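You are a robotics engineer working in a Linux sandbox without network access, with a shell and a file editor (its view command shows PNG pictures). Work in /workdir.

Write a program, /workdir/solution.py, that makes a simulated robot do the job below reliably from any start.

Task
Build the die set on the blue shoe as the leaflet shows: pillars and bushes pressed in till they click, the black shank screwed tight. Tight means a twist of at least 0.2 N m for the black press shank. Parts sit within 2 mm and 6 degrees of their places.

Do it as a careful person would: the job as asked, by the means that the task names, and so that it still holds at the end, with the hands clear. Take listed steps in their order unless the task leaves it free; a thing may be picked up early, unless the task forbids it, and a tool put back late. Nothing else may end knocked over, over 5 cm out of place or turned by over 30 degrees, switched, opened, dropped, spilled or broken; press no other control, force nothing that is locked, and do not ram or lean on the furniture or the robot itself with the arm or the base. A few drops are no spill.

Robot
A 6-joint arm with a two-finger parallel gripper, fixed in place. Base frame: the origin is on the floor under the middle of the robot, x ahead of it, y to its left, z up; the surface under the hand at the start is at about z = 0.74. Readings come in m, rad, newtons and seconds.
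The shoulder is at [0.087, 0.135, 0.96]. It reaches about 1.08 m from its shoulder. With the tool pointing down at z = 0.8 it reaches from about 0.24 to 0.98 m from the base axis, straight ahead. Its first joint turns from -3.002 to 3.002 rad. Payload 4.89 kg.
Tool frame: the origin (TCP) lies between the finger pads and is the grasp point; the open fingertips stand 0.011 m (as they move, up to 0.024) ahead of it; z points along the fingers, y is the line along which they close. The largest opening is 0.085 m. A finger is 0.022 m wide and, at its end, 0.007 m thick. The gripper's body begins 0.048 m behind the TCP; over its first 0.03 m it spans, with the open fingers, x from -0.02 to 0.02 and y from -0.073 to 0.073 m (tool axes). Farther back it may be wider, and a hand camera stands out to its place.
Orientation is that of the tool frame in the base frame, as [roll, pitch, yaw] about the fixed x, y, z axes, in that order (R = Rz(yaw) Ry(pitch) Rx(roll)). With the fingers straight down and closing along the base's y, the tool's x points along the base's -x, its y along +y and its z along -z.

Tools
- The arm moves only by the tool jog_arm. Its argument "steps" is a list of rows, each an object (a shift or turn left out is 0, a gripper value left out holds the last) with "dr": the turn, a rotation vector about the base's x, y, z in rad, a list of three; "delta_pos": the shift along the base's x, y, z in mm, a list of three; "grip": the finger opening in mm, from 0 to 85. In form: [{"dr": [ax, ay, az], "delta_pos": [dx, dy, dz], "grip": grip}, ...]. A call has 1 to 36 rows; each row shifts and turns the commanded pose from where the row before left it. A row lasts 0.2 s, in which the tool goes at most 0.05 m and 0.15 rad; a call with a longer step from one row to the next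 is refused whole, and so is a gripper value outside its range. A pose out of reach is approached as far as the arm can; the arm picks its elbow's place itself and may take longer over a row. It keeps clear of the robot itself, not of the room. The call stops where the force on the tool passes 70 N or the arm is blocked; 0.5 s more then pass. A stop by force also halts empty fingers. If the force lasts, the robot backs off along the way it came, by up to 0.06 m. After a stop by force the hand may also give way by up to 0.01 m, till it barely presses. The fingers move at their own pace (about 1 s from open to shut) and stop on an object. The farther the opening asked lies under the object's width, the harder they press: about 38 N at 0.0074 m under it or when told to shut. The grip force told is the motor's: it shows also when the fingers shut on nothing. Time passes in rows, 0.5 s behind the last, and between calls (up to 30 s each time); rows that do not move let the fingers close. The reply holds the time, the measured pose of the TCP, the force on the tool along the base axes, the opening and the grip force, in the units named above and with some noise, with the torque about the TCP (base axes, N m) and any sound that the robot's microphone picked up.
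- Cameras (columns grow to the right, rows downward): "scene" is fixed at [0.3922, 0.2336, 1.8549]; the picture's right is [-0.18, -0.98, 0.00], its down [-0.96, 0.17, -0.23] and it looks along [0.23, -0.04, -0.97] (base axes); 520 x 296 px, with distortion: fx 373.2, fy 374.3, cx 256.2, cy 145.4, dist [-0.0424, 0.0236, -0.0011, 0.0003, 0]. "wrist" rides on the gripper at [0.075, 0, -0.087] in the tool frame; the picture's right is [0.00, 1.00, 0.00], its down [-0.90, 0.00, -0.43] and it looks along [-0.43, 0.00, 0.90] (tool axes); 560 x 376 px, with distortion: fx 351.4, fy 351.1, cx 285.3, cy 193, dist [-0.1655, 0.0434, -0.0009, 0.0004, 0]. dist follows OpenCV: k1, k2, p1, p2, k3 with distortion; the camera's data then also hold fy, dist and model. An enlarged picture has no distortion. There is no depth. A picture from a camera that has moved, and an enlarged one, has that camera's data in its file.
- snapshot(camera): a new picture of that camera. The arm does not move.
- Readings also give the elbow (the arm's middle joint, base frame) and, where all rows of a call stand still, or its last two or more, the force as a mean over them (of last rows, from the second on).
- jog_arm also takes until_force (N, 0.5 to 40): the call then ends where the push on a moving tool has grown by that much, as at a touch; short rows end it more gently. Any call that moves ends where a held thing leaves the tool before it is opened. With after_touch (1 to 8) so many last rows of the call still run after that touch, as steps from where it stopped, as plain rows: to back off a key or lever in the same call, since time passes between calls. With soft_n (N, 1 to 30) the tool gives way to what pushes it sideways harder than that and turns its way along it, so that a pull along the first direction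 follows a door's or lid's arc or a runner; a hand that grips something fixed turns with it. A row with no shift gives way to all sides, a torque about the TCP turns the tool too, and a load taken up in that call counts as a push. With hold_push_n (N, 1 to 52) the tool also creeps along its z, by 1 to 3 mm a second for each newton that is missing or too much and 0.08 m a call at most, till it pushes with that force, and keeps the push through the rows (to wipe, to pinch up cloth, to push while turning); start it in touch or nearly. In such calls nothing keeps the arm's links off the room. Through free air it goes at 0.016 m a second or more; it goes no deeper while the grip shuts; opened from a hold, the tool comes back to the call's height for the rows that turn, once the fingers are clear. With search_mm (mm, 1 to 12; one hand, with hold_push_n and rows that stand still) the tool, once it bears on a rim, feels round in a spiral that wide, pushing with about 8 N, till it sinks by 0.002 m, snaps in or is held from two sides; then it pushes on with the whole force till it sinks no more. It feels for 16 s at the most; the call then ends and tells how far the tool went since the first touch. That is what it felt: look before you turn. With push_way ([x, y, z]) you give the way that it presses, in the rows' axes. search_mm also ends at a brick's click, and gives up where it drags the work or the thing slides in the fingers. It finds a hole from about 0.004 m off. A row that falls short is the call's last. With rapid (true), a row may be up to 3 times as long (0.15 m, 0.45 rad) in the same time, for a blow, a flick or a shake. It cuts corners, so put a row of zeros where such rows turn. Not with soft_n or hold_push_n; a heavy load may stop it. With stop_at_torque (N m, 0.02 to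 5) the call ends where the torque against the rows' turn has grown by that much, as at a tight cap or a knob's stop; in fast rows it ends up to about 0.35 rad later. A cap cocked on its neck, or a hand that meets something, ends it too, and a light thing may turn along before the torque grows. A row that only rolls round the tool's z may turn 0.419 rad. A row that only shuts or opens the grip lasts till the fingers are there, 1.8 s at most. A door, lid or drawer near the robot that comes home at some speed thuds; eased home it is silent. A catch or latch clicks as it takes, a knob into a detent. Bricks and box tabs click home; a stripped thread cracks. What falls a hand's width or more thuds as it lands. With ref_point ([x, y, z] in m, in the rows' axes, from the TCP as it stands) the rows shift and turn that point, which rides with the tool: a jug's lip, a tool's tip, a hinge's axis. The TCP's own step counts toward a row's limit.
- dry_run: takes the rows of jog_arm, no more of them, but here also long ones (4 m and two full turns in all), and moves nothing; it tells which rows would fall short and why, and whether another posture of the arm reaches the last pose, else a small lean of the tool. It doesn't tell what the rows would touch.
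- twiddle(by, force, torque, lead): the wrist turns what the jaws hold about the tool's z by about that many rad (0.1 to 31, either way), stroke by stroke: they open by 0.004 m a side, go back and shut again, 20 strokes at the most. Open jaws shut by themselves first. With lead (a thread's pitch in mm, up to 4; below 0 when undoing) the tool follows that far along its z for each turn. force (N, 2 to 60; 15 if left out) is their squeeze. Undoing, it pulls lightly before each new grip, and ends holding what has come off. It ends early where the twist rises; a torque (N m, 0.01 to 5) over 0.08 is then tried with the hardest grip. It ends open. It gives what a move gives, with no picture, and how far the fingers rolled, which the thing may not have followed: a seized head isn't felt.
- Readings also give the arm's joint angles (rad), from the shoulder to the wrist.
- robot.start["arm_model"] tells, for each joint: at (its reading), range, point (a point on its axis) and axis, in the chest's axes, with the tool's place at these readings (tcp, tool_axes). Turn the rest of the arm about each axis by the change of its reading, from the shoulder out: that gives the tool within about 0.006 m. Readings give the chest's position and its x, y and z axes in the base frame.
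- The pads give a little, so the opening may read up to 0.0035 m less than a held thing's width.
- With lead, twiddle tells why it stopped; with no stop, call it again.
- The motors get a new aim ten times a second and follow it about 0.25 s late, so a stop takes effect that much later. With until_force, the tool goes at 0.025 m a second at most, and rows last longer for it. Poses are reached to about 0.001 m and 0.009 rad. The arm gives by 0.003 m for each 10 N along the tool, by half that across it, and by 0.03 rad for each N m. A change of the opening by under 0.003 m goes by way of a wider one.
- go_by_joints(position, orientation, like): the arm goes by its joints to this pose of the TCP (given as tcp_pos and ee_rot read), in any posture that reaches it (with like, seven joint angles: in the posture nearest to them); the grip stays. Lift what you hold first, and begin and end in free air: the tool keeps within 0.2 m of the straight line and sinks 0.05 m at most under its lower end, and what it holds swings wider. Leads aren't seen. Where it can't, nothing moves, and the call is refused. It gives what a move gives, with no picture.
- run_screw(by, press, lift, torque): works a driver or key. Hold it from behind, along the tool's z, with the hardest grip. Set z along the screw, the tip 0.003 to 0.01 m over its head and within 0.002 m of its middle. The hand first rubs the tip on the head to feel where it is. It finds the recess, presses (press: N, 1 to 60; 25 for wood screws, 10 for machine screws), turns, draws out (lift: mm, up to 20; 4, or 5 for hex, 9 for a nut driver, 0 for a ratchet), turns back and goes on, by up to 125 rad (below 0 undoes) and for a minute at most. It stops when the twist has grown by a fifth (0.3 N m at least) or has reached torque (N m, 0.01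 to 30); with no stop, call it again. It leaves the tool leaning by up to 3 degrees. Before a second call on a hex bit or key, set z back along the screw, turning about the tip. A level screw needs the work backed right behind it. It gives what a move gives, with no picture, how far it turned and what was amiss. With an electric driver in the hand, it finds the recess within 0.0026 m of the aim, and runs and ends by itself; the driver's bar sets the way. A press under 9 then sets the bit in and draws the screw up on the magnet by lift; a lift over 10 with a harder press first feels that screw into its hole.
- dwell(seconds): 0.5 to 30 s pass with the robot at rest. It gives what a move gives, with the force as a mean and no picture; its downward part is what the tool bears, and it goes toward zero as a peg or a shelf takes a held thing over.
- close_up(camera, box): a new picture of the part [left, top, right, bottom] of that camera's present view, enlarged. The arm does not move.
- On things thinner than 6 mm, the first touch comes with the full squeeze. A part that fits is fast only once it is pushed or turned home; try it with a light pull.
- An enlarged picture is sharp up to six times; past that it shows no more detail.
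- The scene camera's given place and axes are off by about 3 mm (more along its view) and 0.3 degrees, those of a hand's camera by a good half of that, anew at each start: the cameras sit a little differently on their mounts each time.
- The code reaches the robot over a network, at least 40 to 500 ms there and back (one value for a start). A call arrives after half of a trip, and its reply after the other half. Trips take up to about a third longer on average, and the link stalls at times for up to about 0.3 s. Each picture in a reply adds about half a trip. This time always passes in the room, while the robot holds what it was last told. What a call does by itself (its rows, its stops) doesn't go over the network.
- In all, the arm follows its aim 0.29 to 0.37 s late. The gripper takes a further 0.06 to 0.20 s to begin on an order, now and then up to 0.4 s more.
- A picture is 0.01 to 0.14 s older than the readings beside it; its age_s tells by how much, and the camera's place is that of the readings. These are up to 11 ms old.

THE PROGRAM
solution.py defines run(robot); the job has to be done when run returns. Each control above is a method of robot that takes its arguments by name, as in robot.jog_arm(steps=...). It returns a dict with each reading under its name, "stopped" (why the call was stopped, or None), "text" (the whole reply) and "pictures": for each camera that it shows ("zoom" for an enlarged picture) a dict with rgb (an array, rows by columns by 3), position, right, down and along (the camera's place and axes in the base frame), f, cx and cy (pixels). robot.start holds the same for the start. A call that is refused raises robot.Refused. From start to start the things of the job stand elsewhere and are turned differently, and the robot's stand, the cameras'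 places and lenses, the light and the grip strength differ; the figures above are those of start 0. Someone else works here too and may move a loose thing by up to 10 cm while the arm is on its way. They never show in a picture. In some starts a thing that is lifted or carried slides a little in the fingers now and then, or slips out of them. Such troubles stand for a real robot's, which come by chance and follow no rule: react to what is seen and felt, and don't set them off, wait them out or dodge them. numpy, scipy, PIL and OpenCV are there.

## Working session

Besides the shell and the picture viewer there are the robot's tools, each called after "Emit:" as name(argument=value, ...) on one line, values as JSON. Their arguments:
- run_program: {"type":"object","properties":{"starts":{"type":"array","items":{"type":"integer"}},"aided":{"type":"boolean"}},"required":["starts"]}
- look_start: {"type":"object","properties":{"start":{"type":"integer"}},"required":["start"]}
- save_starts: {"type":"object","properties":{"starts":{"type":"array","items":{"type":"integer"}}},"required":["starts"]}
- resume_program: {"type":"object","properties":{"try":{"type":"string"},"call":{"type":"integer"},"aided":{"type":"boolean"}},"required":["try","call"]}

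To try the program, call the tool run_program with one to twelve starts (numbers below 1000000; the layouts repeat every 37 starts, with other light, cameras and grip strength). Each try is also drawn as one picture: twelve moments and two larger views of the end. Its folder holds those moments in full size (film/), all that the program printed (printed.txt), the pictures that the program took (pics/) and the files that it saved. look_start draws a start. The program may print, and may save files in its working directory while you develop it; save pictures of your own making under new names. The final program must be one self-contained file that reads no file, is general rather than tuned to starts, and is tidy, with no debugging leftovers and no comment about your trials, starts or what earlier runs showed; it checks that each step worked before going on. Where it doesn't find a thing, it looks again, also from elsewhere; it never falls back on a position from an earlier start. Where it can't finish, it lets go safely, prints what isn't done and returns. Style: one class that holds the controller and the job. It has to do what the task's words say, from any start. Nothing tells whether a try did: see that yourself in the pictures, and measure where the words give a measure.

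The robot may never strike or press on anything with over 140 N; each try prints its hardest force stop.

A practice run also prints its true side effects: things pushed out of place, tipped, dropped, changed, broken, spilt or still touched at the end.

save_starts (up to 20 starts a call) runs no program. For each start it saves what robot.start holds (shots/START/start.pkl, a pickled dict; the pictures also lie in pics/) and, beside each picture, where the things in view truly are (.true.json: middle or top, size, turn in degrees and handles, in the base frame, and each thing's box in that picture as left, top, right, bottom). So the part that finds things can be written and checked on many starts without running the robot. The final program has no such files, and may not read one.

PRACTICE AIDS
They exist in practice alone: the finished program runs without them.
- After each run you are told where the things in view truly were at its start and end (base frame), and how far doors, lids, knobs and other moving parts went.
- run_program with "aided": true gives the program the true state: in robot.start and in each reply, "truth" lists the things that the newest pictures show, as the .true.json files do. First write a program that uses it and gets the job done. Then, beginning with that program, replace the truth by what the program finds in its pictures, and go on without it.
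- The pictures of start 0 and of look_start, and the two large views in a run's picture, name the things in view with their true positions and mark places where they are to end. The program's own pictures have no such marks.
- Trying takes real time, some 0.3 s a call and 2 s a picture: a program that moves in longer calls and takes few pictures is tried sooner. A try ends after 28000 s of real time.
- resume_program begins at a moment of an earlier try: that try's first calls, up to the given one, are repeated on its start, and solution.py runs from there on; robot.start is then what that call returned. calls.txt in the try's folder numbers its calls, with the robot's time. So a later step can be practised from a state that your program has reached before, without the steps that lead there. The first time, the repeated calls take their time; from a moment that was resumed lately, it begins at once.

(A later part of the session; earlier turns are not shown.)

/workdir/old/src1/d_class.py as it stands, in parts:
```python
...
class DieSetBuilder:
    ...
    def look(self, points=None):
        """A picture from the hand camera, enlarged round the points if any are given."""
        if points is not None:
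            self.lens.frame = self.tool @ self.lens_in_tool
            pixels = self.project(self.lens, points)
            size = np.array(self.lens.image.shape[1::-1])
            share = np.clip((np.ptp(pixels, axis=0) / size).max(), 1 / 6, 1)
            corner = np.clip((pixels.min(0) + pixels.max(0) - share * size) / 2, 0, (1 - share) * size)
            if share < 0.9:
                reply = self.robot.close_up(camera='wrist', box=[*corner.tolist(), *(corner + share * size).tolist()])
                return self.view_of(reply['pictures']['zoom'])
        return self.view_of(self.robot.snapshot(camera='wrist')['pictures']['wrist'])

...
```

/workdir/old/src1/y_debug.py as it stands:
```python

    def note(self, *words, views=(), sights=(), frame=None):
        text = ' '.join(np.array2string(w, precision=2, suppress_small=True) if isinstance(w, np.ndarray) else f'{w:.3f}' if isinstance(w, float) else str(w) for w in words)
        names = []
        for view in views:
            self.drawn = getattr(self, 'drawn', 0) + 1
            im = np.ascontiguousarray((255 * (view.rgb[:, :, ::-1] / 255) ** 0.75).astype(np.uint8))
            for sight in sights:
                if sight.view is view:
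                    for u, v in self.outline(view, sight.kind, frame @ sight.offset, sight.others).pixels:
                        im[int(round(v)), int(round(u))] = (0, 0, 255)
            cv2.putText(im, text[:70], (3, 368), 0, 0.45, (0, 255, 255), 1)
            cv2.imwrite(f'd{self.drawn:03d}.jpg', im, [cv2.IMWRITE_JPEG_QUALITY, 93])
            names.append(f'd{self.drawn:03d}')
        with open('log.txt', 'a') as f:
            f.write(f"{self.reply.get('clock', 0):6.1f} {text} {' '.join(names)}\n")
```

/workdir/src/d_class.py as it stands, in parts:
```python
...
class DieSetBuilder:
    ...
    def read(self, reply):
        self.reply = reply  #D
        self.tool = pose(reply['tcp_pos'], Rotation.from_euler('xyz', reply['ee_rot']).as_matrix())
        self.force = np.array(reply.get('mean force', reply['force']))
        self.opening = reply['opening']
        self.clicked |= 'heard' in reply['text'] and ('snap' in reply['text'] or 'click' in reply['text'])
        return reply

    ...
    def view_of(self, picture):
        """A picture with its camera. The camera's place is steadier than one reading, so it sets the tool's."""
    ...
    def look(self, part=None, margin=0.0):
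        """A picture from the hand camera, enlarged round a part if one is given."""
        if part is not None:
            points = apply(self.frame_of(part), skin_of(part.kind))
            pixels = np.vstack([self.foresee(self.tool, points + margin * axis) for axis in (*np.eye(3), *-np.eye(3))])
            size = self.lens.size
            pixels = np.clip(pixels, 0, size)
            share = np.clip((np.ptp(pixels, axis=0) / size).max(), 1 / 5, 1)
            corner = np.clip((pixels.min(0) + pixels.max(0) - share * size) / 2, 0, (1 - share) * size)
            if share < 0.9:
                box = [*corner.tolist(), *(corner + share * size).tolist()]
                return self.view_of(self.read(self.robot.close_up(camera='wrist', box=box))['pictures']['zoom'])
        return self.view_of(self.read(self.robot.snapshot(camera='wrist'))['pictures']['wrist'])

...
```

```bash
cd /workdir && cat src/e_survey.py
```

```text
    # ---------------------------------------------------------------- finding

    def flatten(self, view):
        """A view as it falls on the bench: its colours, its edges as double-angle vectors, and where it shows."""
        camera = self.camera(view)
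        eye, size = camera[:3, 3], 520
        corner = (eye + camera[:3, 2] * (TABLE - eye[2]) / camera[2, 2])[:2] - size / 2 * CELL
        points = np.dstack([*(np.indices((size, size)) * CELL + corner[:, None, None]), np.full((size, size), TABLE)])
        pixels, coarse = self.project(view, points).astype(np.float32), points[2::4, 2::4].reshape(-1, 3)

        def covered(bodies, grow):
            return np.kron(hidden(bodies, coarse, eye, grow).reshape(size // 4, -1), np.ones((4, 4), bool))
        shown = ((pixels > 2) & (pixels < view.size - 3)).all(2) & ~covered(view.fingers + view.load, 2.5 * MM)
        image = cv2.remap(view.image, pixels, None, cv2.INTER_LINEAR, borderMode=cv2.BORDER_REPLICATE)
        strength, angle = thin_edges(image, 0.6)
        field = 2 * cv2.GaussianBlur(np.dstack([np.cos(2 * angle), np.sin(2 * angle)]) * strength[..., None], (0, 0), 0.8)
        field *= shown[..., None] / np.maximum(np.linalg.norm(field, axis=2, keepdims=True), 1)
        return Record(eye=eye, corner=corner, shown=shown, covered=covered, busy=thin_edges(image, 0.9)[0] > 0.7,
                      layers=np.dstack([field, shown]).astype(np.float32))

    def stack(self, flats, height, corner=CORNER, cells=CELLS):
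        """The sum of flattened views over cells of the bench, each brought up to a height."""
        total = 0
        for flat in flats:
            scale = (flat.eye[2] - TABLE) / (flat.eye[2] - TABLE - height)
            x, y = (flat.eye[:2] + scale * (corner - flat.eye[:2]) - flat.corner) / CELL
            total = total + cv2.warpAffine(flat.layers, np.array([[scale, 0, y], [0, scale, x]]), cells[::-1],
                                           flags=cv2.INTER_LINEAR | cv2.WARP_INVERSE_MAP)
        return total

    def map_clutter(self, flats):
        """Heights over the bench up to which something that is not a known part may stand."""
        def disc(diameter):
            return cv2.getStructuringElement(cv2.MORPH_ELLIPSE, (int(diameter / CELL) | 1,) * 2)
        carvers = []
        for flat in flats:
            busy = flat.busy & flat.shown & ~flat.covered(self.bodies(self.resting()), 7 * MM)
            busy = cv2.dilate(cv2.morphologyEx(busy.astype(np.uint8), cv2.MORPH_CLOSE, disc(0.05)), disc(0.005))
            layers = np.dstack([flat.shown & (busy == 0), flat.shown]).astype(np.float32)
            carvers.append(Record(eye=flat.eye, corner=flat.corner, layers=layers))
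        heights, standing = np.zeros(CELLS), self.stack(carvers, 0.0)[..., 1] > 0.5
        for height in np.arange(0.0075, 0.27, 0.015):
            bare, shown = np.moveaxis(self.stack(carvers, height), 2, 0)
            standing &= bare <= 0.3 * shown
            heights += 0.015 * standing
        heights = cv2.morphologyEx(heights, cv2.MORPH_OPEN, disc(0.011))
        # A plain wall shows no edges, so one is assumed a little to the left of everything that was found.
        wall = max([0.42] + [self.frame_of(part)[1, 3] for part in self.resting()]) + 0.06
        heights[:, int((wall - CORNER[1]) / CELL):] = 1.0
        self.clutter = cv2.dilate(heights, disc(0.016))

    def plan_view(self, part, rest):
        """Points and tangents of the edges that a part and all that is seated on it show from straight above."""
        eye, found = UP * 5, []
        members = [(member.kind, rest @ self.offset_of(member, part)) for member in self.family(part)]
        for kind, frame in members:
            points, tangents = edges(kind, apply(inverse(frame), eye), CELL, False)
            points, tangents = apply(frame, points), tangents @ frame[:3, :3].T
            others = [(other, solids(name)) for name, other in members if other is not frame]
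            shown = (np.abs(tangents[:, 2]) < 0.7) & ~hidden(others, points, eye, -0.3 * MM)
            found.append((points[shown], tangents[shown]))
        return tuple(np.vstack(column) for column in zip(*found))

    def candidates(self, flats, part, rest, floor, support, count):
        """The frames in which a part that rests in this way, on the support if any, fits the edges best."""
        points, tangents = self.plan_view(part, rest)
        levels = np.round((points[:, 2] + floor) / (2 * MM)) * 2 * MM
        tilted, halves = abs(rest[2, 2]) < 0.99, part.kind in PLATES + REVERSIBLE
        if tilted:
            levels[:] = np.median(levels)
        reach = np.hypot(points[:, 0], points[:, 1]).max()
        span = (tilted or part.kind in PLATES) * (np.pi if halves else 2 * np.pi)
        half, corner, cells = int(reach / CELL) + 2, CORNER, CELLS
        if support is not None:
            cells = (2 * (int(radius_of(support.kind) / CELL) + half),) * 2
            corner = self.frame_of(support)[:2, 3] - np.multiply(cells, CELL / 2)
        fields = {level: self.stack(flats, level, corner, cells) for level in np.unique(levels)}
        fields = {level: total[..., :2] / (total[..., 2:] + 0.7) for level, total in fields.items()}
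        best, yaws = np.zeros(cells, np.float32), np.zeros(cells)
        for yaw in np.linspace(0, span, int(span * reach / (2.5 * CELL)) + 1, endpoint=False):
            spots = np.rint(apply(upright(0, 0, 0, yaw), points)[:, :2] / CELL).astype(int) + half
            angles = -2 * (yaw + np.arctan2(tangents[:, 1], tangents[:, 0]))
            vectors, score = np.c_[np.cos(angles), np.sin(angles)] / len(points), 0
            for level, field in fields.items():
                kernel = np.zeros((2 * half + 1, 2 * half + 1, 2), np.float32)
                np.add.at(kernel, tuple(spots[levels == level].T), vectors[levels == level])
                score = score + np.pad(cv2.matchTemplate(field, kernel, cv2.TM_CCORR), half)
            yaws[score > best] = yaw
            best = np.maximum(best, score)
        found = []
        while len(found) < count and best.max() > 0.16:
            cell = np.unravel_index(best.argmax(), cells)
            spot = corner + np.multiply(cell, CELL)
            cv2.circle(best, (int(cell[1]), int(cell[0])), int(max(0.008, reach / 3) / CELL), 0, -1)
            frame = upright(*spot, TABLE + floor, yaws[cell]) @ rest
            below = np.array([[*spot, self.frame_of(support)[2, 3] + MM]]) if support else None
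            if self.vacant(part, frame) and (not support or distance_to(self.bodies([support]), below) < 6 * MM):
                found.append(frame)
        return found

    def vacant(self, part, frame):
        """Whether the upper core of a shape in this frame stays out of the parts already found."""
        points = apply(frame, skin_of(part.kind) * (0.7, 0.7, 0.8) + 0.1 * UP * height_of(part.kind))
        points = points[points[:, 2] >= np.percentile(points[:, 2], 70)]
        return distance_to(self.bodies(self.resting()), points).min() > -0.5 * MM

    def confirm(self, views, part, frame):
        """Fits a part near a frame in the views that show it best; gives the quality and the frame."""
        part.frame = frame
        sights = self.sights(views, part, [part])
        counts = np.array([len(self.outline(sight, frame).local) for sight in sights])
        views = [views[k] for k in np.argsort(-counts)[:4] if counts[k] >= max(12, counts.max() / 2)]
        sights, place, part.frame = self.sights(views, part), self.slider(part, frame), None
        turns = part.kind in PLATES or abs(frame[2, 2]) < 0.99
        values, quality = self.polish(sights, place, np.zeros(4), (2 * MM, 2 * MM, 1e-6, 0.05 if turns else 1e-6), (3, 2, 1.2))
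        doubts = sum(kind == part.kind and np.linalg.norm(spot - frame[:3, 3]) < 6 * MM for kind, spot in self.doubted)
        return quality - 0.08 * (len(views) < 2) - 0.08 * doubts, place(values)

    def ways(self, kind, usual):
        """How and where to search for a kind: its rest, the height of its floor, and what it stands on."""
        plates = [part for part in self.resting() if part.kind in PLATES and kind not in STANDS + ('shoe',)]
        if usual:
            stands = [plate for plate in plates if plate.kind in STANDS and kind in ('pillar', 'dowel', 'punch')]
            return [(np.eye(4), 0.0, None)] + [(np.eye(4), 10 * MM, stand) for stand in stands]
        found = [(rest, 0.0, None) for rest in rests(kind)[1:]]
        for plate in plates:
            top = self.frame_of(plate)[2, 3] + height_of(plate.kind) - TABLE
            found += [(rest, top, plate) for rest in rests(kind)]
            found += [(np.eye(4), top - 9.5 * MM, plate)] * (kind == 'shank')
        return found

    def identify(self, views, flats, parts):
        """Looks for the parts whose places aren't known: first as they usually stand, then in any way."""
        options = []
        for usual, least in ((True, 0.5), (False, 0.38)):
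            for kind, part in {part.kind: part for part in parts if part.frame is None}.items():
                for rest, floor, support in self.ways(kind, usual):
                    count = 2 if kind in PLATES or support and not usual else 5
                    options += [(*self.confirm(views, part, frame), kind)
                                for frame in self.candidates(flats, part, rest, floor, support, count)]
            for quality, frame, kind in sorted(options, key=lambda option: -option[0]):
                part = next((part for part in parts if part.kind == kind and part.frame is None), None)
                self.note('  found' if part and quality > least else '  other', kind, frame[:3, 3] / MM, np.degrees(np.arccos(frame[2, 2].round(6))), quality, quiet=quality < 0.35 or not self.vacant(Record(kind=kind), frame))  #D
                if part is not None and quality > least and self.vacant(part, frame):
                    part.frame = frame

    def tour(self):
        """Pictures of the whole bench; each tour takes them from other places than the one before."""
        odd, views = self.surveys % 2, []
        self.surveys += 1
        across = np.linspace(-0.47, 0.27, 5) if odd else np.linspace(-0.55, 0.33, 6)
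        for row, (x, lean) in enumerate(((0.53, -0.05), (0.67, 0.05), (0.8, 0.2)) if odd else
                                        ((0.5, -0.15), (0.65, -0.1), (0.8, 0.0))):
            for y in across[::1 if row % 2 else -1]:
                spot = np.array([x, y]) * min(1, 0.86 / np.hypot(x, y))
                yaw = np.interp(y, (-0.55, -0.3, 0.1, 0.33), (-0.6, 0, 0, 1.0))
                tool = pose((*spot, TABLE + 0.28), tool_rotation(yaw, lean))
                self.travel(tool, grip=None if self.held else 0)
                views.append(self.look())
        return views

    def survey(self):
        """Looks over the bench: checks the loose things that are known, finds the rest and maps the clutter."""
        views, shoe = self.tour(), self.parts[0]
        loose = [part for part in self.parts if part.carrier is None and part is not self.held]
        if not self.calibrated:
            flats = [self.flatten(view) for view in views]
            self.identify(views, flats, [shoe])
            self.map_clutter(flats)
            if shoe.frame is not None:
                self.calibrate(shoe)
            if not self.calibrated:
                shoe.frame = None
                return
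        for part in loose:
            known = part.frame
            if known is not None:
                quality, frame = self.confirm(views, part, known)
                moved = np.linalg.norm(frame[:3, 3] - known[:3, 3]) > 1.5 * MM
                part.frame = None if quality < 0.35 else frame if moved else known
                self.note('  lost', part.kind, quality, quiet=quality >= 0.35)  #D
        flats = [self.flatten(view) for view in views]
        self.identify(views, flats, [part for part in loose if part.kind in PLATES])
        self.identify(views, flats, [part for part in loose if part.kind not in PLATES])
        self.map_clutter(flats)
        self.draw_map()  #D

    def find(self, kind, loose=True):
        """The nearest part of a kind, after looking for it again if need be."""
        for attempt in range(3):
            known = [part for part in self.resting() if part.kind == kind and (part.carrier is None or not loose)]
            if known:
                return min(known, key=lambda part: np.linalg.norm(self.frame_of(part)[:2, 3]))
            if attempt < 2:
                self.survey()
        raise Setback(f'no {kind} is to be seen')

    def locate(self, part, handy=None):
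        """Measures a loose part from close by, from another side if need be."""
        unlike = None
        for _ in range(2):
            self.go_to_see(part, handy, unlike)
            frame, quality = self.measure(part, [self.look(part, 8 * MM)], 7 * MM)
            if quality > 0.38:
                # The shoe's place is known from several sides, so a small difference is the single view's.
                corners = apply(frame, skin_of(part.kind)) - apply(part.frame, skin_of(part.kind))
                if part.kind != 'shoe' or np.abs(corners).max() > 0.8 * MM:
                    part.frame = frame
                return
            unlike = self.aim
        self.doubted.append((part.kind, part.frame[:3, 3]))
        part.frame = None
        raise Setback(f'the {part.kind} is not where it was seen')
```

```bash
cd /workdir && cat src/f_job.py src/y_debug.py src/z_tail.py mk lg
```

```text
    # ---------------------------------------------------------------- handling

    def approach_cost(self, tool, opening, target=None):
        """The hazard of coming to a pose along the fingers."""
        worst = 0
        for distance in (0, 0.04, 0.08):
            if worst < BLOCKED:
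                worst = max(worst, self.hazard(backed(tool, distance), opening, target=target))
        return worst

    def plan_grasp(self, part, purpose):
        """The best way to take hold of a part; purpose gives the cost of having it in the fingers like that."""
        kind, step, frame = part.kind, STEPS[part.kind], self.frame_of(part)
        standing, options = frame[2, 2] > 0.99, []
        frames = [frame] + [frame @ pose(UP * height_of(kind), turn((0, np.pi, 0)))] * (kind in REVERSIBLE and not standing)
        spins = (0, np.pi) if kind in PLATES else np.arange(24) * np.pi / 12
        for frame, spin, pitch in product(frames, spins, np.arange(-26, 27) * 0.1):
            axes = frame[:3, :3] @ tool_rotation(spin, pitch)
            if tilt_of(axes) > 0.87 or abs(axes[2, 1]) > 0.14:
                continue
            cost = 3 * (pitch ** 2 + tilt_of(axes) ** 2) + 0.04 * angle_between(axes, self.aim)
            # A leaning fingertip takes the part near its lower corner, so that the corner stays high.
            usual = np.clip(pitch * 14, -7, 7) * MM
            for x, shift, play in product([usual] + ([] if standing else [-4 * MM, 0, 4 * MM]),
                                          (0, -12, 12, -24, 24) if kind in PLATES else (0,), (14, 8)):
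                rise = max(0.0, 11 * MM - abs(x)) * abs(np.sin(pitch)) * (kind in PLATES)
                hold = np.array([x + shift * MM * np.cos(pitch), fingertip(step.width) + rise / np.cos(pitch)
                                 - shift * MM * np.sin(pitch), pitch])
                based = frame @ upright(0, 0, 0, spin)
                tool = based @ inverse(in_fingers(kind, *hold))
                if lowest_tip(tool, step.width) > TABLE + 1.5 * MM:
                    options.append((cost + 60 * abs(x - usual) + 0.05 * abs(shift) + 0.1 * (14 - play),
                                    Record(tool=tool, hold=hold, frame=based, opening=step.width + play * MM)))
        costs = {}

        def surcharge(grasp):
            cost = self.approach_cost(grasp.tool, grasp.opening, part)
            if cost >= BLOCKED or not self.posture(raised(grasp.tool, 0.03)).reached:
                return BLOCKED
            key = tuple(grasp.hold.round(4))
            if key not in costs:
                costs[key] = purpose(in_fingers(kind, *grasp.hold))
            return cost + costs[key]
        grasp, cost = cheapest(options, surcharge)
        self.note('grasp', kind, cost, grasp and grasp.hold / MM, grasp and grasp.opening)  #D
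        return grasp

    def pick(self, part, purpose=lambda frame: 0.0):
        """Takes a part and lifts it clear. Tells whether there was a way to take hold of it."""
        height = height_of(part.kind) - STEPS[part.kind].hold
        grasp = self.plan_grasp(part, purpose)
        self.locate(part, grasp and backed(grasp.tool, height + 0.07))
        grasp = self.plan_grasp(part, purpose)
        if grasp is None:
            return False
        self.travel(backed(grasp.tool, height + 0.04), grip=grasp.opening)
        self.glide(backed(grasp.tool, height + 0.012), step=0.015)
        if not self.glide(grasp.tool, step=0.005, until_force=10):
            self.say('touched')  #D
            raise Setback(f'the fingers met something on their way to the {part.kind}')
        self.settle(grasp.tool, within=0.7 * MM)
        self.set_grip(0)
        self.say('gripped')  #D
        if abs(self.opening - STEPS[part.kind].width) > 3.5 * MM:
            self.set_grip(grasp.opening)
            raise Setback(f'the fingers did not close on the {part.kind}')
        part.frame = grasp.frame
        view = self.look(part, 4 * MM)
        frame, quality = self.measure(part, [view], 2 * MM)
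        local = inverse(self.tool) @ (frame if quality > 0.38 else grasp.frame)
        x, _, z = apply(local, UP * STEPS[part.kind].hold)
        part.hold = np.array([x, z, np.arctan2(local[0, 2], -local[2, 2])])
        self.held, part.frame = part, in_fingers(part.kind, *part.hold)
        part.seen, part.quality = self.fit_hold(view, part.hold)
        self.glide(raised(self.aim, 0.008), raised(self.aim, 0.03), step=0.008)
        self.check_hold()
        return True

    def fit_hold(self, view, hold, wide=False):
        """Fits the held part's place between the pads to a picture."""
        sights = self.sights([view], self.held)

        def place(values):
            return self.tool @ pose((0, values[3], 0)) @ in_fingers(self.held.kind, *values[:3])
        values = np.r_[hold, 0.0]
        for span in (14 * MM, 4 * MM) * wide:
            spans = [(span / 2, span / 10), (span, span / 10), (25 * span, 3 * span), (0, 1)]
            values = self.search(sights, place, values, spans, span / 14)
        values, quality = self.polish(sights, place, values, (0.7 * MM, 3 * MM, 0.05, 0.3 * MM), (4, 3, 2, 1.5, 1))
        self.note('hold', self.held.kind, (values - np.r_[hold, 0]) / MM, quality, views=[view], sights=sights, frame=place(values))  #D
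        return values[:3], quality

    def check_hold(self):
        """Makes sure that the part is still in the fingers, and follows it if it has slid."""
        part = self.held
        if abs(self.opening - STEPS[part.kind].width) > 3.5 * MM:
            raise Setback(f'the {part.kind} has slipped out of the fingers')
        view = self.look(part, 8 * MM)
        seen, quality = self.fit_hold(view, part.seen)
        if quality < 0.8 * part.quality:
            seen, quality = max((seen, quality), self.fit_hold(view, part.seen, wide=True), key=lambda fit: fit[1])
        if quality < 0.3:
            return
        change = (inverse(in_fingers(part.kind, *part.seen)) @ in_fingers(part.kind, *seen))
        if abs(change[0, 3]) > 0.9 * MM or abs(change[2, 3]) > 1.5 * MM or abs(seen[2] - part.seen[2]) > 0.03:
            self.note('SLID', (seen - part.seen) / MM)  #D
            part.hold, part.seen = part.hold + seen - part.seen, seen
            part.frame = in_fingers(part.kind, *part.hold)

    def let_go(self, opening, frame, carrier=None):
        """Takes the load off the held part, opens and backs away; the part is then taken to be in this frame."""
        if np.linalg.norm(self.force) > 4:
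            self.glide(self.tool)
        self.set_grip(opening)
        self.say('released')  #D
        part, self.held = self.held, None
        part.frame, part.carrier = frame, carrier
        self.withdraw(height_of(part.kind) - STEPS[part.kind].hold + 0.03)

    def withdraw(self, distance):
        self.glide(backed(self.aim, 0.01), backed(self.aim, distance), step=0.02)

    def free_spots(self, kind):
        """Places within easy reach where a part would stand well apart from everything else."""
        front = min(self.frame_of(part)[0, 3] for part in self.resting()) + 0.02
        spots = np.array([(x, y, TABLE + 5 * MM) for x, y in product(np.arange(front, 0.85, 0.02), np.arange(-0.5, 0.5, 0.02))
                          if 0.55 < np.hypot(x, y) < 0.85])
        gaps = cv2.distanceTransform((self.clutter == 0).astype(np.uint8), cv2.DIST_L2, 5) * CELL
        gaps = np.minimum(gaps[tuple(((spots[:, :2] - CORNER) / CELL).astype(int).T)],
                          distance_to(self.bodies(self.resting()), spots)) - radius_of(kind)
        costs = 30 * np.maximum(0.07 - gaps, 0) + np.linalg.norm(spots - self.tool[:3, 3], axis=1)
        return [(costs[k], spots[k]) for k in np.argsort(costs)[:12] if gaps[k] > 5 * MM]

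    def set_down(self):
        """Puts the held part on a free spot, upright if the hand can turn it that far."""
        part, options = self.held, []
        opening = STEPS[part.kind].width + 14 * MM
        for (cost, spot), rest, spin, yaw in product(self.free_spots(part.kind), rests(part.kind), (0, np.pi),
                                                     np.arange(12) * np.pi / 6):
            frame = upright(*spot[:2], TABLE, yaw) @ rest
            tool = frame @ upright(0, 0, 0, spin) @ inverse(part.frame)
            if tilt_of(tool) < 0.92:
                tool = raised(tool, max(0.0, TABLE + 1.5 * MM - lowest_tip(tool, self.opening)))
                options.append((cost + 4 * (1 - rest[2, 2]) + 0.05 * angle_between(tool, self.aim), (tool, frame, spin)))
        plan = cheapest(options, lambda plan: self.approach_cost(plan[0], opening))[0]
        if plan is None:
            raise Setback(f'there is no free spot for the {part.kind}')
        tool, frame, spin = plan
        self.travel(raised(tool, 0.03))
        before = part.frame
        self.check_hold()
        tool = tool @ before @ inverse(part.frame)
        self.glide(raised(tool, 4 * MM), step=0.01)
        self.settle(raised(tool, 4 * MM), part.frame[:3, 3], within=MM)
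        self.glide(raised(self.aim, -8 * MM), step=0.0015, until_force=2.5)
        self.say('set down')  #D
        self.let_go(opening, frame)

    def touch_poses(self, point, opening):
        """Poses, with costs, in which the fingertips bear on a point from above."""
        options = []
        for yaw, lean in product(np.arange(12) * np.pi / 6, (0, 0.2, 0.4, 0.55, 0.7)):
            rotation = tool_rotation(yaw, lean)
            tool = pose(point - rotation @ (11 * MM * (lean > 0), 0, fingertip(opening)), rotation)
            options.append((6 * lean ** 2 + 0.04 * angle_between(tool, self.aim), tool))
        return options

    def touch(self, tool, opening, force):
        """Comes down on something with the fingertips and presses on it."""
        self.travel(raised(tool, 0.035), grip=opening)
        self.glide(raised(tool, 0.02), step=0.01)
        self.settle(raised(tool, 0.02), within=0.7 * MM)
        self.glide(raised(self.aim, -0.024), step=0.004, until_force=4)
        self.push_down(force)
        self.say('touch')  #D

    def drag(self, plate):
        """Slides a plate that can't be gripped where it lies to a nearer and freer place."""
        frame, opening = plate.frame, 20 * MM
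        rim = raised(frame, 3 * MM)
        others = [part for part in self.resting() if self.root_of(part) is not plate]
        points, options = apply(rim, skin_of(plate.kind)), []
        least = min(distance_to(self.bodies(others), points).min(), 8 * MM) - MM
        for heading, distance in product(np.arange(16) * np.pi / 8, (0.04, 0.08, 0.12, 0.16)):
            way = np.array([np.cos(heading), np.sin(heading), 0])
            end = frame[:3, 3] + distance * way
            swept = np.vstack([points + step * way for step in np.arange(0, distance + MM, 0.01)])
            if distance_to(self.bodies(others), swept).min() > least and np.hypot(*end[:2]) < 0.95:
                cost = (40 * max(0.0, np.hypot(*end[:2]) - 0.9) + 4 * distance + self.crowding(swept, np.zeros(len(swept)), 1, [])
                        + self.crowding(points + distance * way, np.zeros(len(points)), 0.02, others))
                spot = apply(frame, UP * height_of(plate.kind)) + 10 * MM * way
                options += [(cost + more, (tool, distance * way)) for more, tool in self.touch_poses(spot, opening)]
        plan = cheapest(options, lambda plan: max(self.hazard(pose(share * plan[1] + 16 * MM * UP) @ plan[0], opening)
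                                                  for share in (0, 0.5, 1)) + BLOCKED * (not self.posture(raised(plan[0], 0.035)).reached))[0]
        if plan is None:
            raise Setback(f'the {plate.kind} can neither be gripped nor slid')
        self.touch(plan[0], opening, 14)
        count = int(np.linalg.norm(plan[1]) / (6 * MM))
        self.jog([{'delta_pos': (plan[1] / count / MM).tolist()}] * count, hold_push_n=14, push_way=[0, 0, -1])
        self.say('dragged')  #D
        plate.frame = pose(plan[1]) @ frame
        self.glide(raised(self.tool, 0.04), step=0.02)
        self.go_to_see(plate)
        plate.frame = self.measure(plate, [self.look(plate, 0.03)], 0.02)[0]

    def move_aside(self, part):
        if self.pick(part):
            self.set_down()
        elif part.kind in PLATES:
            self.drag(part)
        else:
            raise Setback(f'the fingers cannot get at the {part.kind}')

    def neighbours(self, part, within):
        """The loose parts of the job that come within a distance of a part, the nearest first."""
        body = self.bodies([part])
        gaps = [(distance_to(body, apply(other.frame, skin_of(other.kind))).min(), other) for other in self.resting()
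                if other.carrier is None and other.kind in STEPS and other is not self.root_of(part)]
        return [other for gap, other in sorted(gaps, key=lambda pair: pair[0]) if gap < within]

    def clear_off(self, part):
        """Takes away whatever lies loose on a part or on what is seated on it."""
        for member in self.family(part):
            for other in self.neighbours(member, 4 * MM):
                if other.frame[2, 3] > part.frame[2, 3] + 4 * MM and member.kind in PLATES:
                    self.move_aside(other)

    def make_room(self, part):
        """Deals with a part that the fingers can't get at: slides it, or takes its nearest neighbour away."""
        near = self.neighbours(part, 0.04)
        if part.kind in PLATES and not (near and near[0].kind not in PLATES and np.hypot(*part.frame[:2, 3]) < 0.95):
            self.drag(part)
        elif near:
            self.move_aside(near[0])
        else:
            raise Setback(f'the fingers cannot get at the {part.kind}')

    # ---------------------------------------------------------------- the job

    def plan_seat(self, kind, carrier, spot, in_hand):
        """How to seat a part that lies like this in the hand, and the cost; None if it can't be seated so."""
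        step, base, options = STEPS[kind], self.frame_of(carrier), []
        if kind == 'shank' and (in_hand[2, 2] > -0.997 or abs(in_hand[0, 3]) > 3 * MM):
            return None, BLOCKED
        for spin, play in product((0, np.pi) if kind in PLATES else np.arange(24) * np.pi / 12, (14, 8)):
            slot = upright(*np.multiply(spot, MM), step.level, spin)
            tool = base @ slot @ inverse(in_hand)
            short = max(0.0, base[2, 3] + step.face + MM - lowest_tip(tool, step.width))
            if (tilt_of(tool) < 0.92 and short < step.rim - step.level - 3.5 * MM
                    and self.posture(raised(tool, step.rim - step.level + 0.025)).reached):
                options.append((0.1 * (14 - play) + 0.04 * angle_between(tool, self.aim) + 30 * short,
                                Record(slot=slot, short=short, tool=raised(tool, short), opening=step.width + play * MM)))
        if kind == 'shank':
            options = [(abs(wrap(yaw_of(plan.tool) - np.pi - self.posture(plan.tool).heading)), plan) for _, plan in options[::2]]
        return cheapest(options, lambda plan: max(self.approach_cost(plan.tool, plan.opening),
                                                  self.hazard(raised(plan.tool, 0.03), plan.opening)))

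    def take(self, kind, carrier, spot):
        """Gets a part of this kind into the fingers in such a way that it can be seated."""
        def seatable(in_hand):
            return self.plan_seat(kind, carrier, spot, in_hand)[0] is not None
        for _ in range(5):
            if self.held is None:
                part = self.find(kind)
                self.clear_off(part)
                if not self.pick(part, lambda in_hand: 0 if seatable(in_hand) else 8):
                    self.make_room(part)
                    continue
            if self.held.kind == kind and seatable(self.held.frame):
                return
            self.set_down()
        raise Setback(f'the {kind} cannot be taken in a way that lets it be seated')

    def offer(self, carrier, spot):
        """Brings the held part over its place and lowers it till it touches. Gives the plan that was followed."""
        part, step = self.held, STEPS[self.held.kind]
        entry = step.rim - step.level

        def plan_now():
            plan = self.plan_seat(part.kind, carrier, spot, part.frame)[0]
            if plan is None:
                raise Setback(f'the {part.kind} cannot be seated as it lies in the fingers')
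            return plan

        def above(rise):
            return raised(self.frame_of(carrier) @ plan.slot @ inverse(part.frame), entry + rise)
        plan = plan_now()
        self.locate(self.root_of(carrier), above(0.025))
        plan = plan_now()
        self.travel(above(0.02))
        self.check_hold()
        plan = plan_now() if self.hazard(raised(above(0), plan.short - entry), plan.opening) >= BLOCKED else plan
        self.glide(above(0.02), above(3 * MM), step=0.008)
        self.settle(above(3 * MM), part.frame[:3, 3])
        self.note('slot', (self.frame_of(carrier) @ plan.slot)[:3, 3] / MM, 'short', plan.short / MM)  #D
        self.say('above')  #D
        self.clicked = False
        self.glide(raised(self.aim, plan.short - entry - 6 * MM), step=0.004, until_force=7)
        self.say('lowered')  #D
        return plan

    def gap(self, carrier, plan):
        """How far the held part is above its seat."""
        return self.frame_of(self.held)[2, 3] - (self.frame_of(carrier) @ plan.slot)[2, 3]

    def seat(self, carrier, spot):
        """Puts the held part in its place, presses it home and checks it."""
        part, step = self.held, STEPS[self.held.kind]
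        entry, plan = step.rim - step.level, self.offer(carrier, spot)
        allowed = min(plan.short + 5 * MM, entry - 3 * MM)
        self.push_down(14)
        self.say('pushed')  #D
        if self.gap(carrier, plan) > allowed:
            self.push_down(17, search_mm=3)
            self.say('searched')  #D
        self.check_hold()
        gap = self.gap(carrier, plan)
        if gap > allowed:
            self.glide(raised(self.tool, max(entry - gap, 0) + 0.02), step=0.008)
            raise Setback(f'the {part.kind} stopped {gap / MM:.0f} mm above its seat')
        self.let_go(plan.opening, plan.slot, carrier)
        for force in (18, 45):
            if gap > 1.5 * MM or step.clicks and not self.clicked:
                gap = self.press(part, force)
        self.check_seat(part, gap)

    def press(self, part, force):
        """Presses on a part with the fingertips and tells how far it then stands above its seat."""
        opening = max(0.0, STEPS[part.kind].width - 15 * MM)
        top = apply(self.frame_of(part), UP * height_of(part.kind))
        tool = cheapest(self.touch_poses(top, opening), lambda tool: self.approach_cost(raised(tool, 4 * MM), opening))[0]
        if tool is None:
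            return 0.0
        self.touch(tool, opening, force)
        gap = self.tool[2, 3] - tool[2, 3]
        self.note('pressed', gap / MM, self.clicked)  #D
        self.glide(raised(self.tool, 0.06), step=0.02)
        return gap

    def check_seat(self, part, felt):
        """Looks whether a part is in its place. If it isn't, or was felt not to be, it counts as loose again."""
        frame, unlike = self.frame_of(part), None
        for _ in range(2):
            self.go_to_see(part, backed(self.aim, 0.03), unlike)
            sights, place = self.sights([self.look(part, 8 * MM)], part), self.slider(part, frame)
            values = self.search(sights, place, np.zeros(4), [(0, 1), (0, 1), (0.012, 0.4 * MM), (0, 1)], 0.4 * MM)
            values, quality = self.polish(sights, place, values, (0.3 * MM, 0.3 * MM, 2 * MM, 0.005))
            self.note('seated', part.kind, values / MM, quality, views=[sights[0].view], sights=sights, frame=place(values))  #D
            if quality > 0.33 and abs(values[2]) < 3.5 * MM and felt < 1.8 * MM:
                return
            unlike = self.aim
        part.carrier, part.frame = None, place(values) if quality > 0.33 else None
        raise Setback(f'the {part.kind} does not sit in its place')

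    def screw(self, carrier, spot):
        """Sets the held shank on its hole and turns it in till it is tight."""
        part, plan = self.held, self.offer(carrier, spot)
        self.push_down(8)
        self.say('pushed')  #D
        for _ in range(4):
            reply = self.read(self.robot.twiddle(by=31, force=25, torque=1.75 * TIGHT, lead=PITCH_MM))
            self.aim = self.tool
            self.say('twiddled')  #D
            if reply['stopped']:
                break
        self.let_go(plan.opening, plan.slot, carrier)
        self.check_seat(part, 0.0)

    def recover(self):
        """After a setback: notes whether the part is still in the hand, and backs away."""
        if self.held and abs(self.opening - STEPS[self.held.kind].width) > 3.5 * MM:
            self.held.frame, self.held = None, None
        self.aim = self.tool
        if self.tool[2, 3] < TABLE + 0.18:
            self.withdraw(0.05)

    def fit(self, kind, spot):
        """One part of one step, with several attempts."""
        for attempts_left in range(7, -1, -1):
            try:
                carrier = self.find(STEPS[kind].carrier, loose=False)
                if self.held is None:
                    self.clear_off(carrier)
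                self.take(kind, carrier, spot)
                return self.screw(carrier, spot) if kind == 'shank' else self.seat(carrier, spot)
            except (Setback, self.robot.Refused) as setback:
                print(f'{kind}: {setback}')
                self.note('SETBACK', setback)  #D
                self.recover()
                if not attempts_left:
                    raise

    def finish(self):
        """Puts down whatever is still held and takes the hand away."""
        try:
            if self.held:
                self.set_down()
            self.travel(self.home)
        except (Setback, self.robot.Refused) as setback:
            print(f'While clearing away: {setback}')
            self.recover()

    def run(self):
        to_do = [(kind, spot) for kind, step in STEPS.items() for spot in step.spots]
        try:
            while self.surveys < 2 and any(part.frame is None for part in self.parts if part.kind not in STANDS):
                self.survey()
            while to_do:
                self.fit(*to_do[0])
                to_do.pop(0)
            print('The die set is built.')
        except (Setback, self.robot.Refused):
            print('Not done:', ', '.join(kind for kind, _ in to_do))
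        self.finish()

    def say(self, tag):
        r = self.reply
        extra = [l for l in r['text'].split('\n') if not l.startswith(('clock', 'tcp_pos', 'ee_rot', 'force', 'mean force', 'moment', 'opening', 'grip_force', 'joint', 'elbow', 'chest'))]
        extra = [l.replace("the force on the tool changed by as much as was asked; the commanded pose now lies on the row's line, as far along as the tool got", 'TOUCH') for l in extra]
        pos = self.frame_of(self.held)[:3, 3] if self.held else self.tool[:3, 3]
        self.note(tag, pos / MM, self.force, r['moment'], 'open %.1f' % (r['opening'] / MM), r['grip_force'], *extra)

    def draw_map(self):
        im = cv2.applyColorMap((np.clip(self.clutter / 0.27, 0, 1) * 255).astype(np.uint8), cv2.COLORMAP_JET)
        im[self.clutter == 0] = 0
        for part in self.resting():
            for u, v in ((apply(self.frame_of(part), skin(solids(part.kind), 2 * MM))[:, :2] - CORNER) / CELL).astype(int):
                cv2.circle(im, (int(v), int(u)), 0, (255, 255, 255))
        cv2.imwrite(f'map{self.surveys}.png', im[::-1, ::-1])
        self.note('MISSING', [p.kind for p in self.parts if p.frame is None])

    def note(self, *words, views=(), sights=(), frame=None, quiet=False):
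        import time
        if quiet:
            return
        text = ' '.join(np.array2string(w, precision=1, suppress_small=True) if isinstance(w, np.ndarray) else f'{w:.2f}' if isinstance(w, float) else str(w) for w in words)
        names = []
        for view in views:
            self.drawn = getattr(self, 'drawn', 0) + 1
            im = np.ascontiguousarray((255 * (view.rgb[:, :, ::-1] / 255) ** 0.75).astype(np.uint8))
            for sight in sights:
                if sight.view is view:
                    for u, v in self.outline(sight, frame @ sight.offset).pixels:
                        im[int(round(v)), int(round(u))] = (0, 0, 255)
            cv2.putText(im, text[:70], (3, 368), 0, 0.45, (0, 255, 255), 1)
            cv2.imwrite(f'd{self.drawn:03d}.jpg', im, [cv2.IMWRITE_JPEG_QUALITY, 88])
            names.append(f'd{self.drawn:03d}')
        with open('log.txt', 'a') as f:
            f.write(f"{self.reply.get('clock', 0):6.1f} c{time.process_time():.0f} {text} {' '.join(names)}\n")


def run(robot):
    DieSetBuilder(robot).run()
#!/bin/bash
cd /workdir; cat src/{a_head,b_models,c_geom,d_class,e_survey,f_job,y_debug,z_tail}.py > solution.py; python3 -m py_compile solution.py && python3 -m pyflakes solution.py 2>/dev/null; wc -l solution.py
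#!/bin/bash
cat runs/$1*/log.txt | sed 's/the force on the tool changed by as much as was asked; the commanded pose now lies on the row.s line, as far along as the tool got/TOUCH/' | cut -c1-${2:-200}
```

```bash
cd /workdir && python3 - <<'E'
import re
p='src/d_class.py'
s=open(p).read()
s=s.replace("self.view_of(self.read(self.robot.close_up(camera='wrist', box=box))['pictures']['zoom'])","self.view_of(self.robot.close_up(camera='wrist', box=box)['pictures']['zoom'])")
s=s.replace("self.view_of(self.read(self.robot.snapshot(camera='wrist'))['pictures']['wrist'])","self.view_of(self.robot.snapshot(camera='wrist')['pictures']['wrist'])")
open(p,'w').write(s)
E
./mk
```

```text
1442 solution.py
```

Emit:
run_program(starts=[0,5])

```text
start 0: the program ran to its end; ended at 844 s after 423 calls; force stops 0; side effects: none; picture: runs/009_start0/film.png
truly, at the start (base frame, m): blue die shoe middle [0.595, 0.167, 0.751], turned -104.0 degrees; steel dowel middle [0.81, 0.384, 0.772], turned -66.0 degrees; steel dowel middle [0.828, 0.344, 0.772], turned -66.0 degrees; black die plate middle [0.756, 0.198, 0.747], turned 11.0 degrees; brass stripper plate middle [0.484, 0.395, 0.746], turned 42.0 degrees; aluminium top shoe middle [0.562, -0.197, 0.749], turned 115.0 degrees; round die insert middle [0.825, -0.078, 0.747], turned -104.0 degrees; green die spring middle [0.444, 0.497, 0.765], turned -54.0 degrees; headed punch middle [0.472, 0.042, 0.765], turned 124.0 degrees; round die insert middle [0.675, -0.21, 0.747], turned -166.0 degrees; green die spring middle [0.572, 0.561, 0.765], turned -50.0 degrees; headed punch middle [0.852, -0.153, 0.765], turned -177.0 degrees; guide pillar middle [0.773, 0.468, 0.806], turned -66.0 degrees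; guide pillar middle [0.792, 0.426, 0.806], turned -66.0 degrees; bronze guide bush middle [0.575, 0.024, 0.753], turned 80.0 degrees; bronze guide bush middle [0.83, -0.296, 0.753], turned 168.0 degrees
truly, at the end (base frame, m): blue die shoe middle [0.594, 0.168, 0.751], turned -103.0 degrees; steel dowel middle [0.588, 0.204, 0.772], turned -65.0 degrees; steel dowel middle [0.6, 0.131, 0.772], turned 22.0 degrees; black die plate middle [0.594, 0.167, 0.769], turned 77.0 degrees; brass stripper plate middle [0.594, 0.168, 0.782], turned 77.0 degrees; aluminium top shoe middle [0.562, -0.197, 0.749], turned 115.0 degrees; round die insert middle [0.597, 0.181, 0.769], turned -105.0 degrees; green die spring middle [0.579, 0.103, 0.787], turned -52.0 degrees; headed punch middle [0.472, 0.042, 0.765], turned 124.0 degrees; round die insert middle [0.591, 0.154, 0.769], turned -138.0 degrees; green die spring middle [0.632, 0.338, 0.765], turned -30.0 degrees; headed punch middle [0.852, -0.153, 0.765], turned -177.0 degrees; guide pillar middle [0.609, 0.232, 0.8], turned -35.0 degrees; guide pillar middle [0.579, 0.103, 0.8], turned -65.0 degrees; bronze guide bush middle [0.575, 0.024, 0.753], turned 80.0 degrees; bronze guide bush middle [0.83, -0.296, 0.753], turned 168.0 degrees
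spring: the spring stopped 9 mm above its seat
spring: the spring stopped 8 mm above its seat
spring: the spring stopped 8 mm above its seat
spring: the spring stopped 7 mm above its seat
spring: the spring stopped 7 mm above its seat
spring: the spring stopped 7 mm above its seat
spring: the spring stopped 7 mm above its seat
spring: the spring stopped 7 mm above its seat
Not done: spring, bush, bush, top, punch, punch, shank

start 5: the program ran to its end; ended at 687 s after 388 calls; force stops 0; side effects: none; picture: runs/009_start5/film.png
truly, at the start (base frame, m): blue die shoe middle [0.647, -0.066, 0.751], turned 23.0 degrees; steel dowel middle [0.877, 0.12, 0.772], turned -77.0 degrees; steel dowel middle [0.887, 0.078, 0.772], turned -77.0 degrees; black die plate middle [0.858, -0.048, 0.747], turned 65.0 degrees; brass stripper plate middle [0.649, 0.293, 0.746], turned 123.0 degrees; aluminium top shoe middle [0.675, -0.274, 0.749], turned -88.0 degrees; round die insert middle [0.793, -0.17, 0.747], turned 109.0 degrees; green die spring middle [0.858, 0.286, 0.765], turned -86.0 degrees; headed punch middle [0.679, -0.404, 0.765], turned -33.0 degrees; round die insert middle [0.632, -0.414, 0.747], turned -173.0 degrees; green die spring middle [0.737, 0.192, 0.765], turned 141.0 degrees; headed punch middle [0.494, -0.222, 0.765], turned 17.0 degrees; guide pillar middle [0.856, 0.21, 0.806], turned -77.0 degrees; guide pillar middle [0.866, 0.165, 0.806], turned -77.0 degrees; bronze guide bush middle [0.907, -0.325, 0.753], turned -147.0 degrees; bronze guide bush middle [0.556, -0.399, 0.753], turned 149.0 degrees
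truly, at the end (base frame, m): blue die shoe middle [0.647, -0.066, 0.751], turned 23.0 degrees; steel dowel middle [0.621, -0.092, 0.772], turned -10.0 degrees; black die plate middle [0.647, -0.066, 0.769], turned 23.0 degrees; brass stripper plate middle [0.649, 0.293, 0.746], turned 123.0 degrees; aluminium top shoe middle [0.675, -0.274, 0.749], turned -88.0 degrees; round die insert middle [0.573, 0.04, 0.747], turned 174.0 degrees; green die spring middle [0.858, 0.286, 0.765], turned -86.0 degrees; headed punch middle [0.679, -0.404, 0.765], turned -33.0 degrees; green die spring middle [0.737, 0.192, 0.765], turned 141.0 degrees; headed punch middle [0.494, -0.222, 0.765], turned 17.0 degrees; guide pillar middle [0.586, -0.091, 0.8], turned -84.0 degrees; guide pillar middle [0.708, -0.04, 0.8], turned -84.0 degrees; bronze guide bush middle [0.907, -0.325, 0.753], turned -147.0 degrees; bronze guide bush middle [0.556, -0.399, 0.753], turned 149.0 degrees; black press shank middle [0.697, -0.201, 0.784], turned 57.0 degrees
insert: the insert does not sit in its place
insert: the insert stopped 14 mm above its seat
insert: the insert stopped 14 mm above its seat
insert: the insert stopped 14 mm above its seat
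insert: the insert stopped 14 mm above its seat
insert: the insert stopped 14 mm above its seat
insert: the insert stopped 14 mm above its seat
insert: the insert stopped 14 mm above its seat
Not done: insert, insert, stripper, spring, spring, bush, bush, top, punch, punch, shank
```

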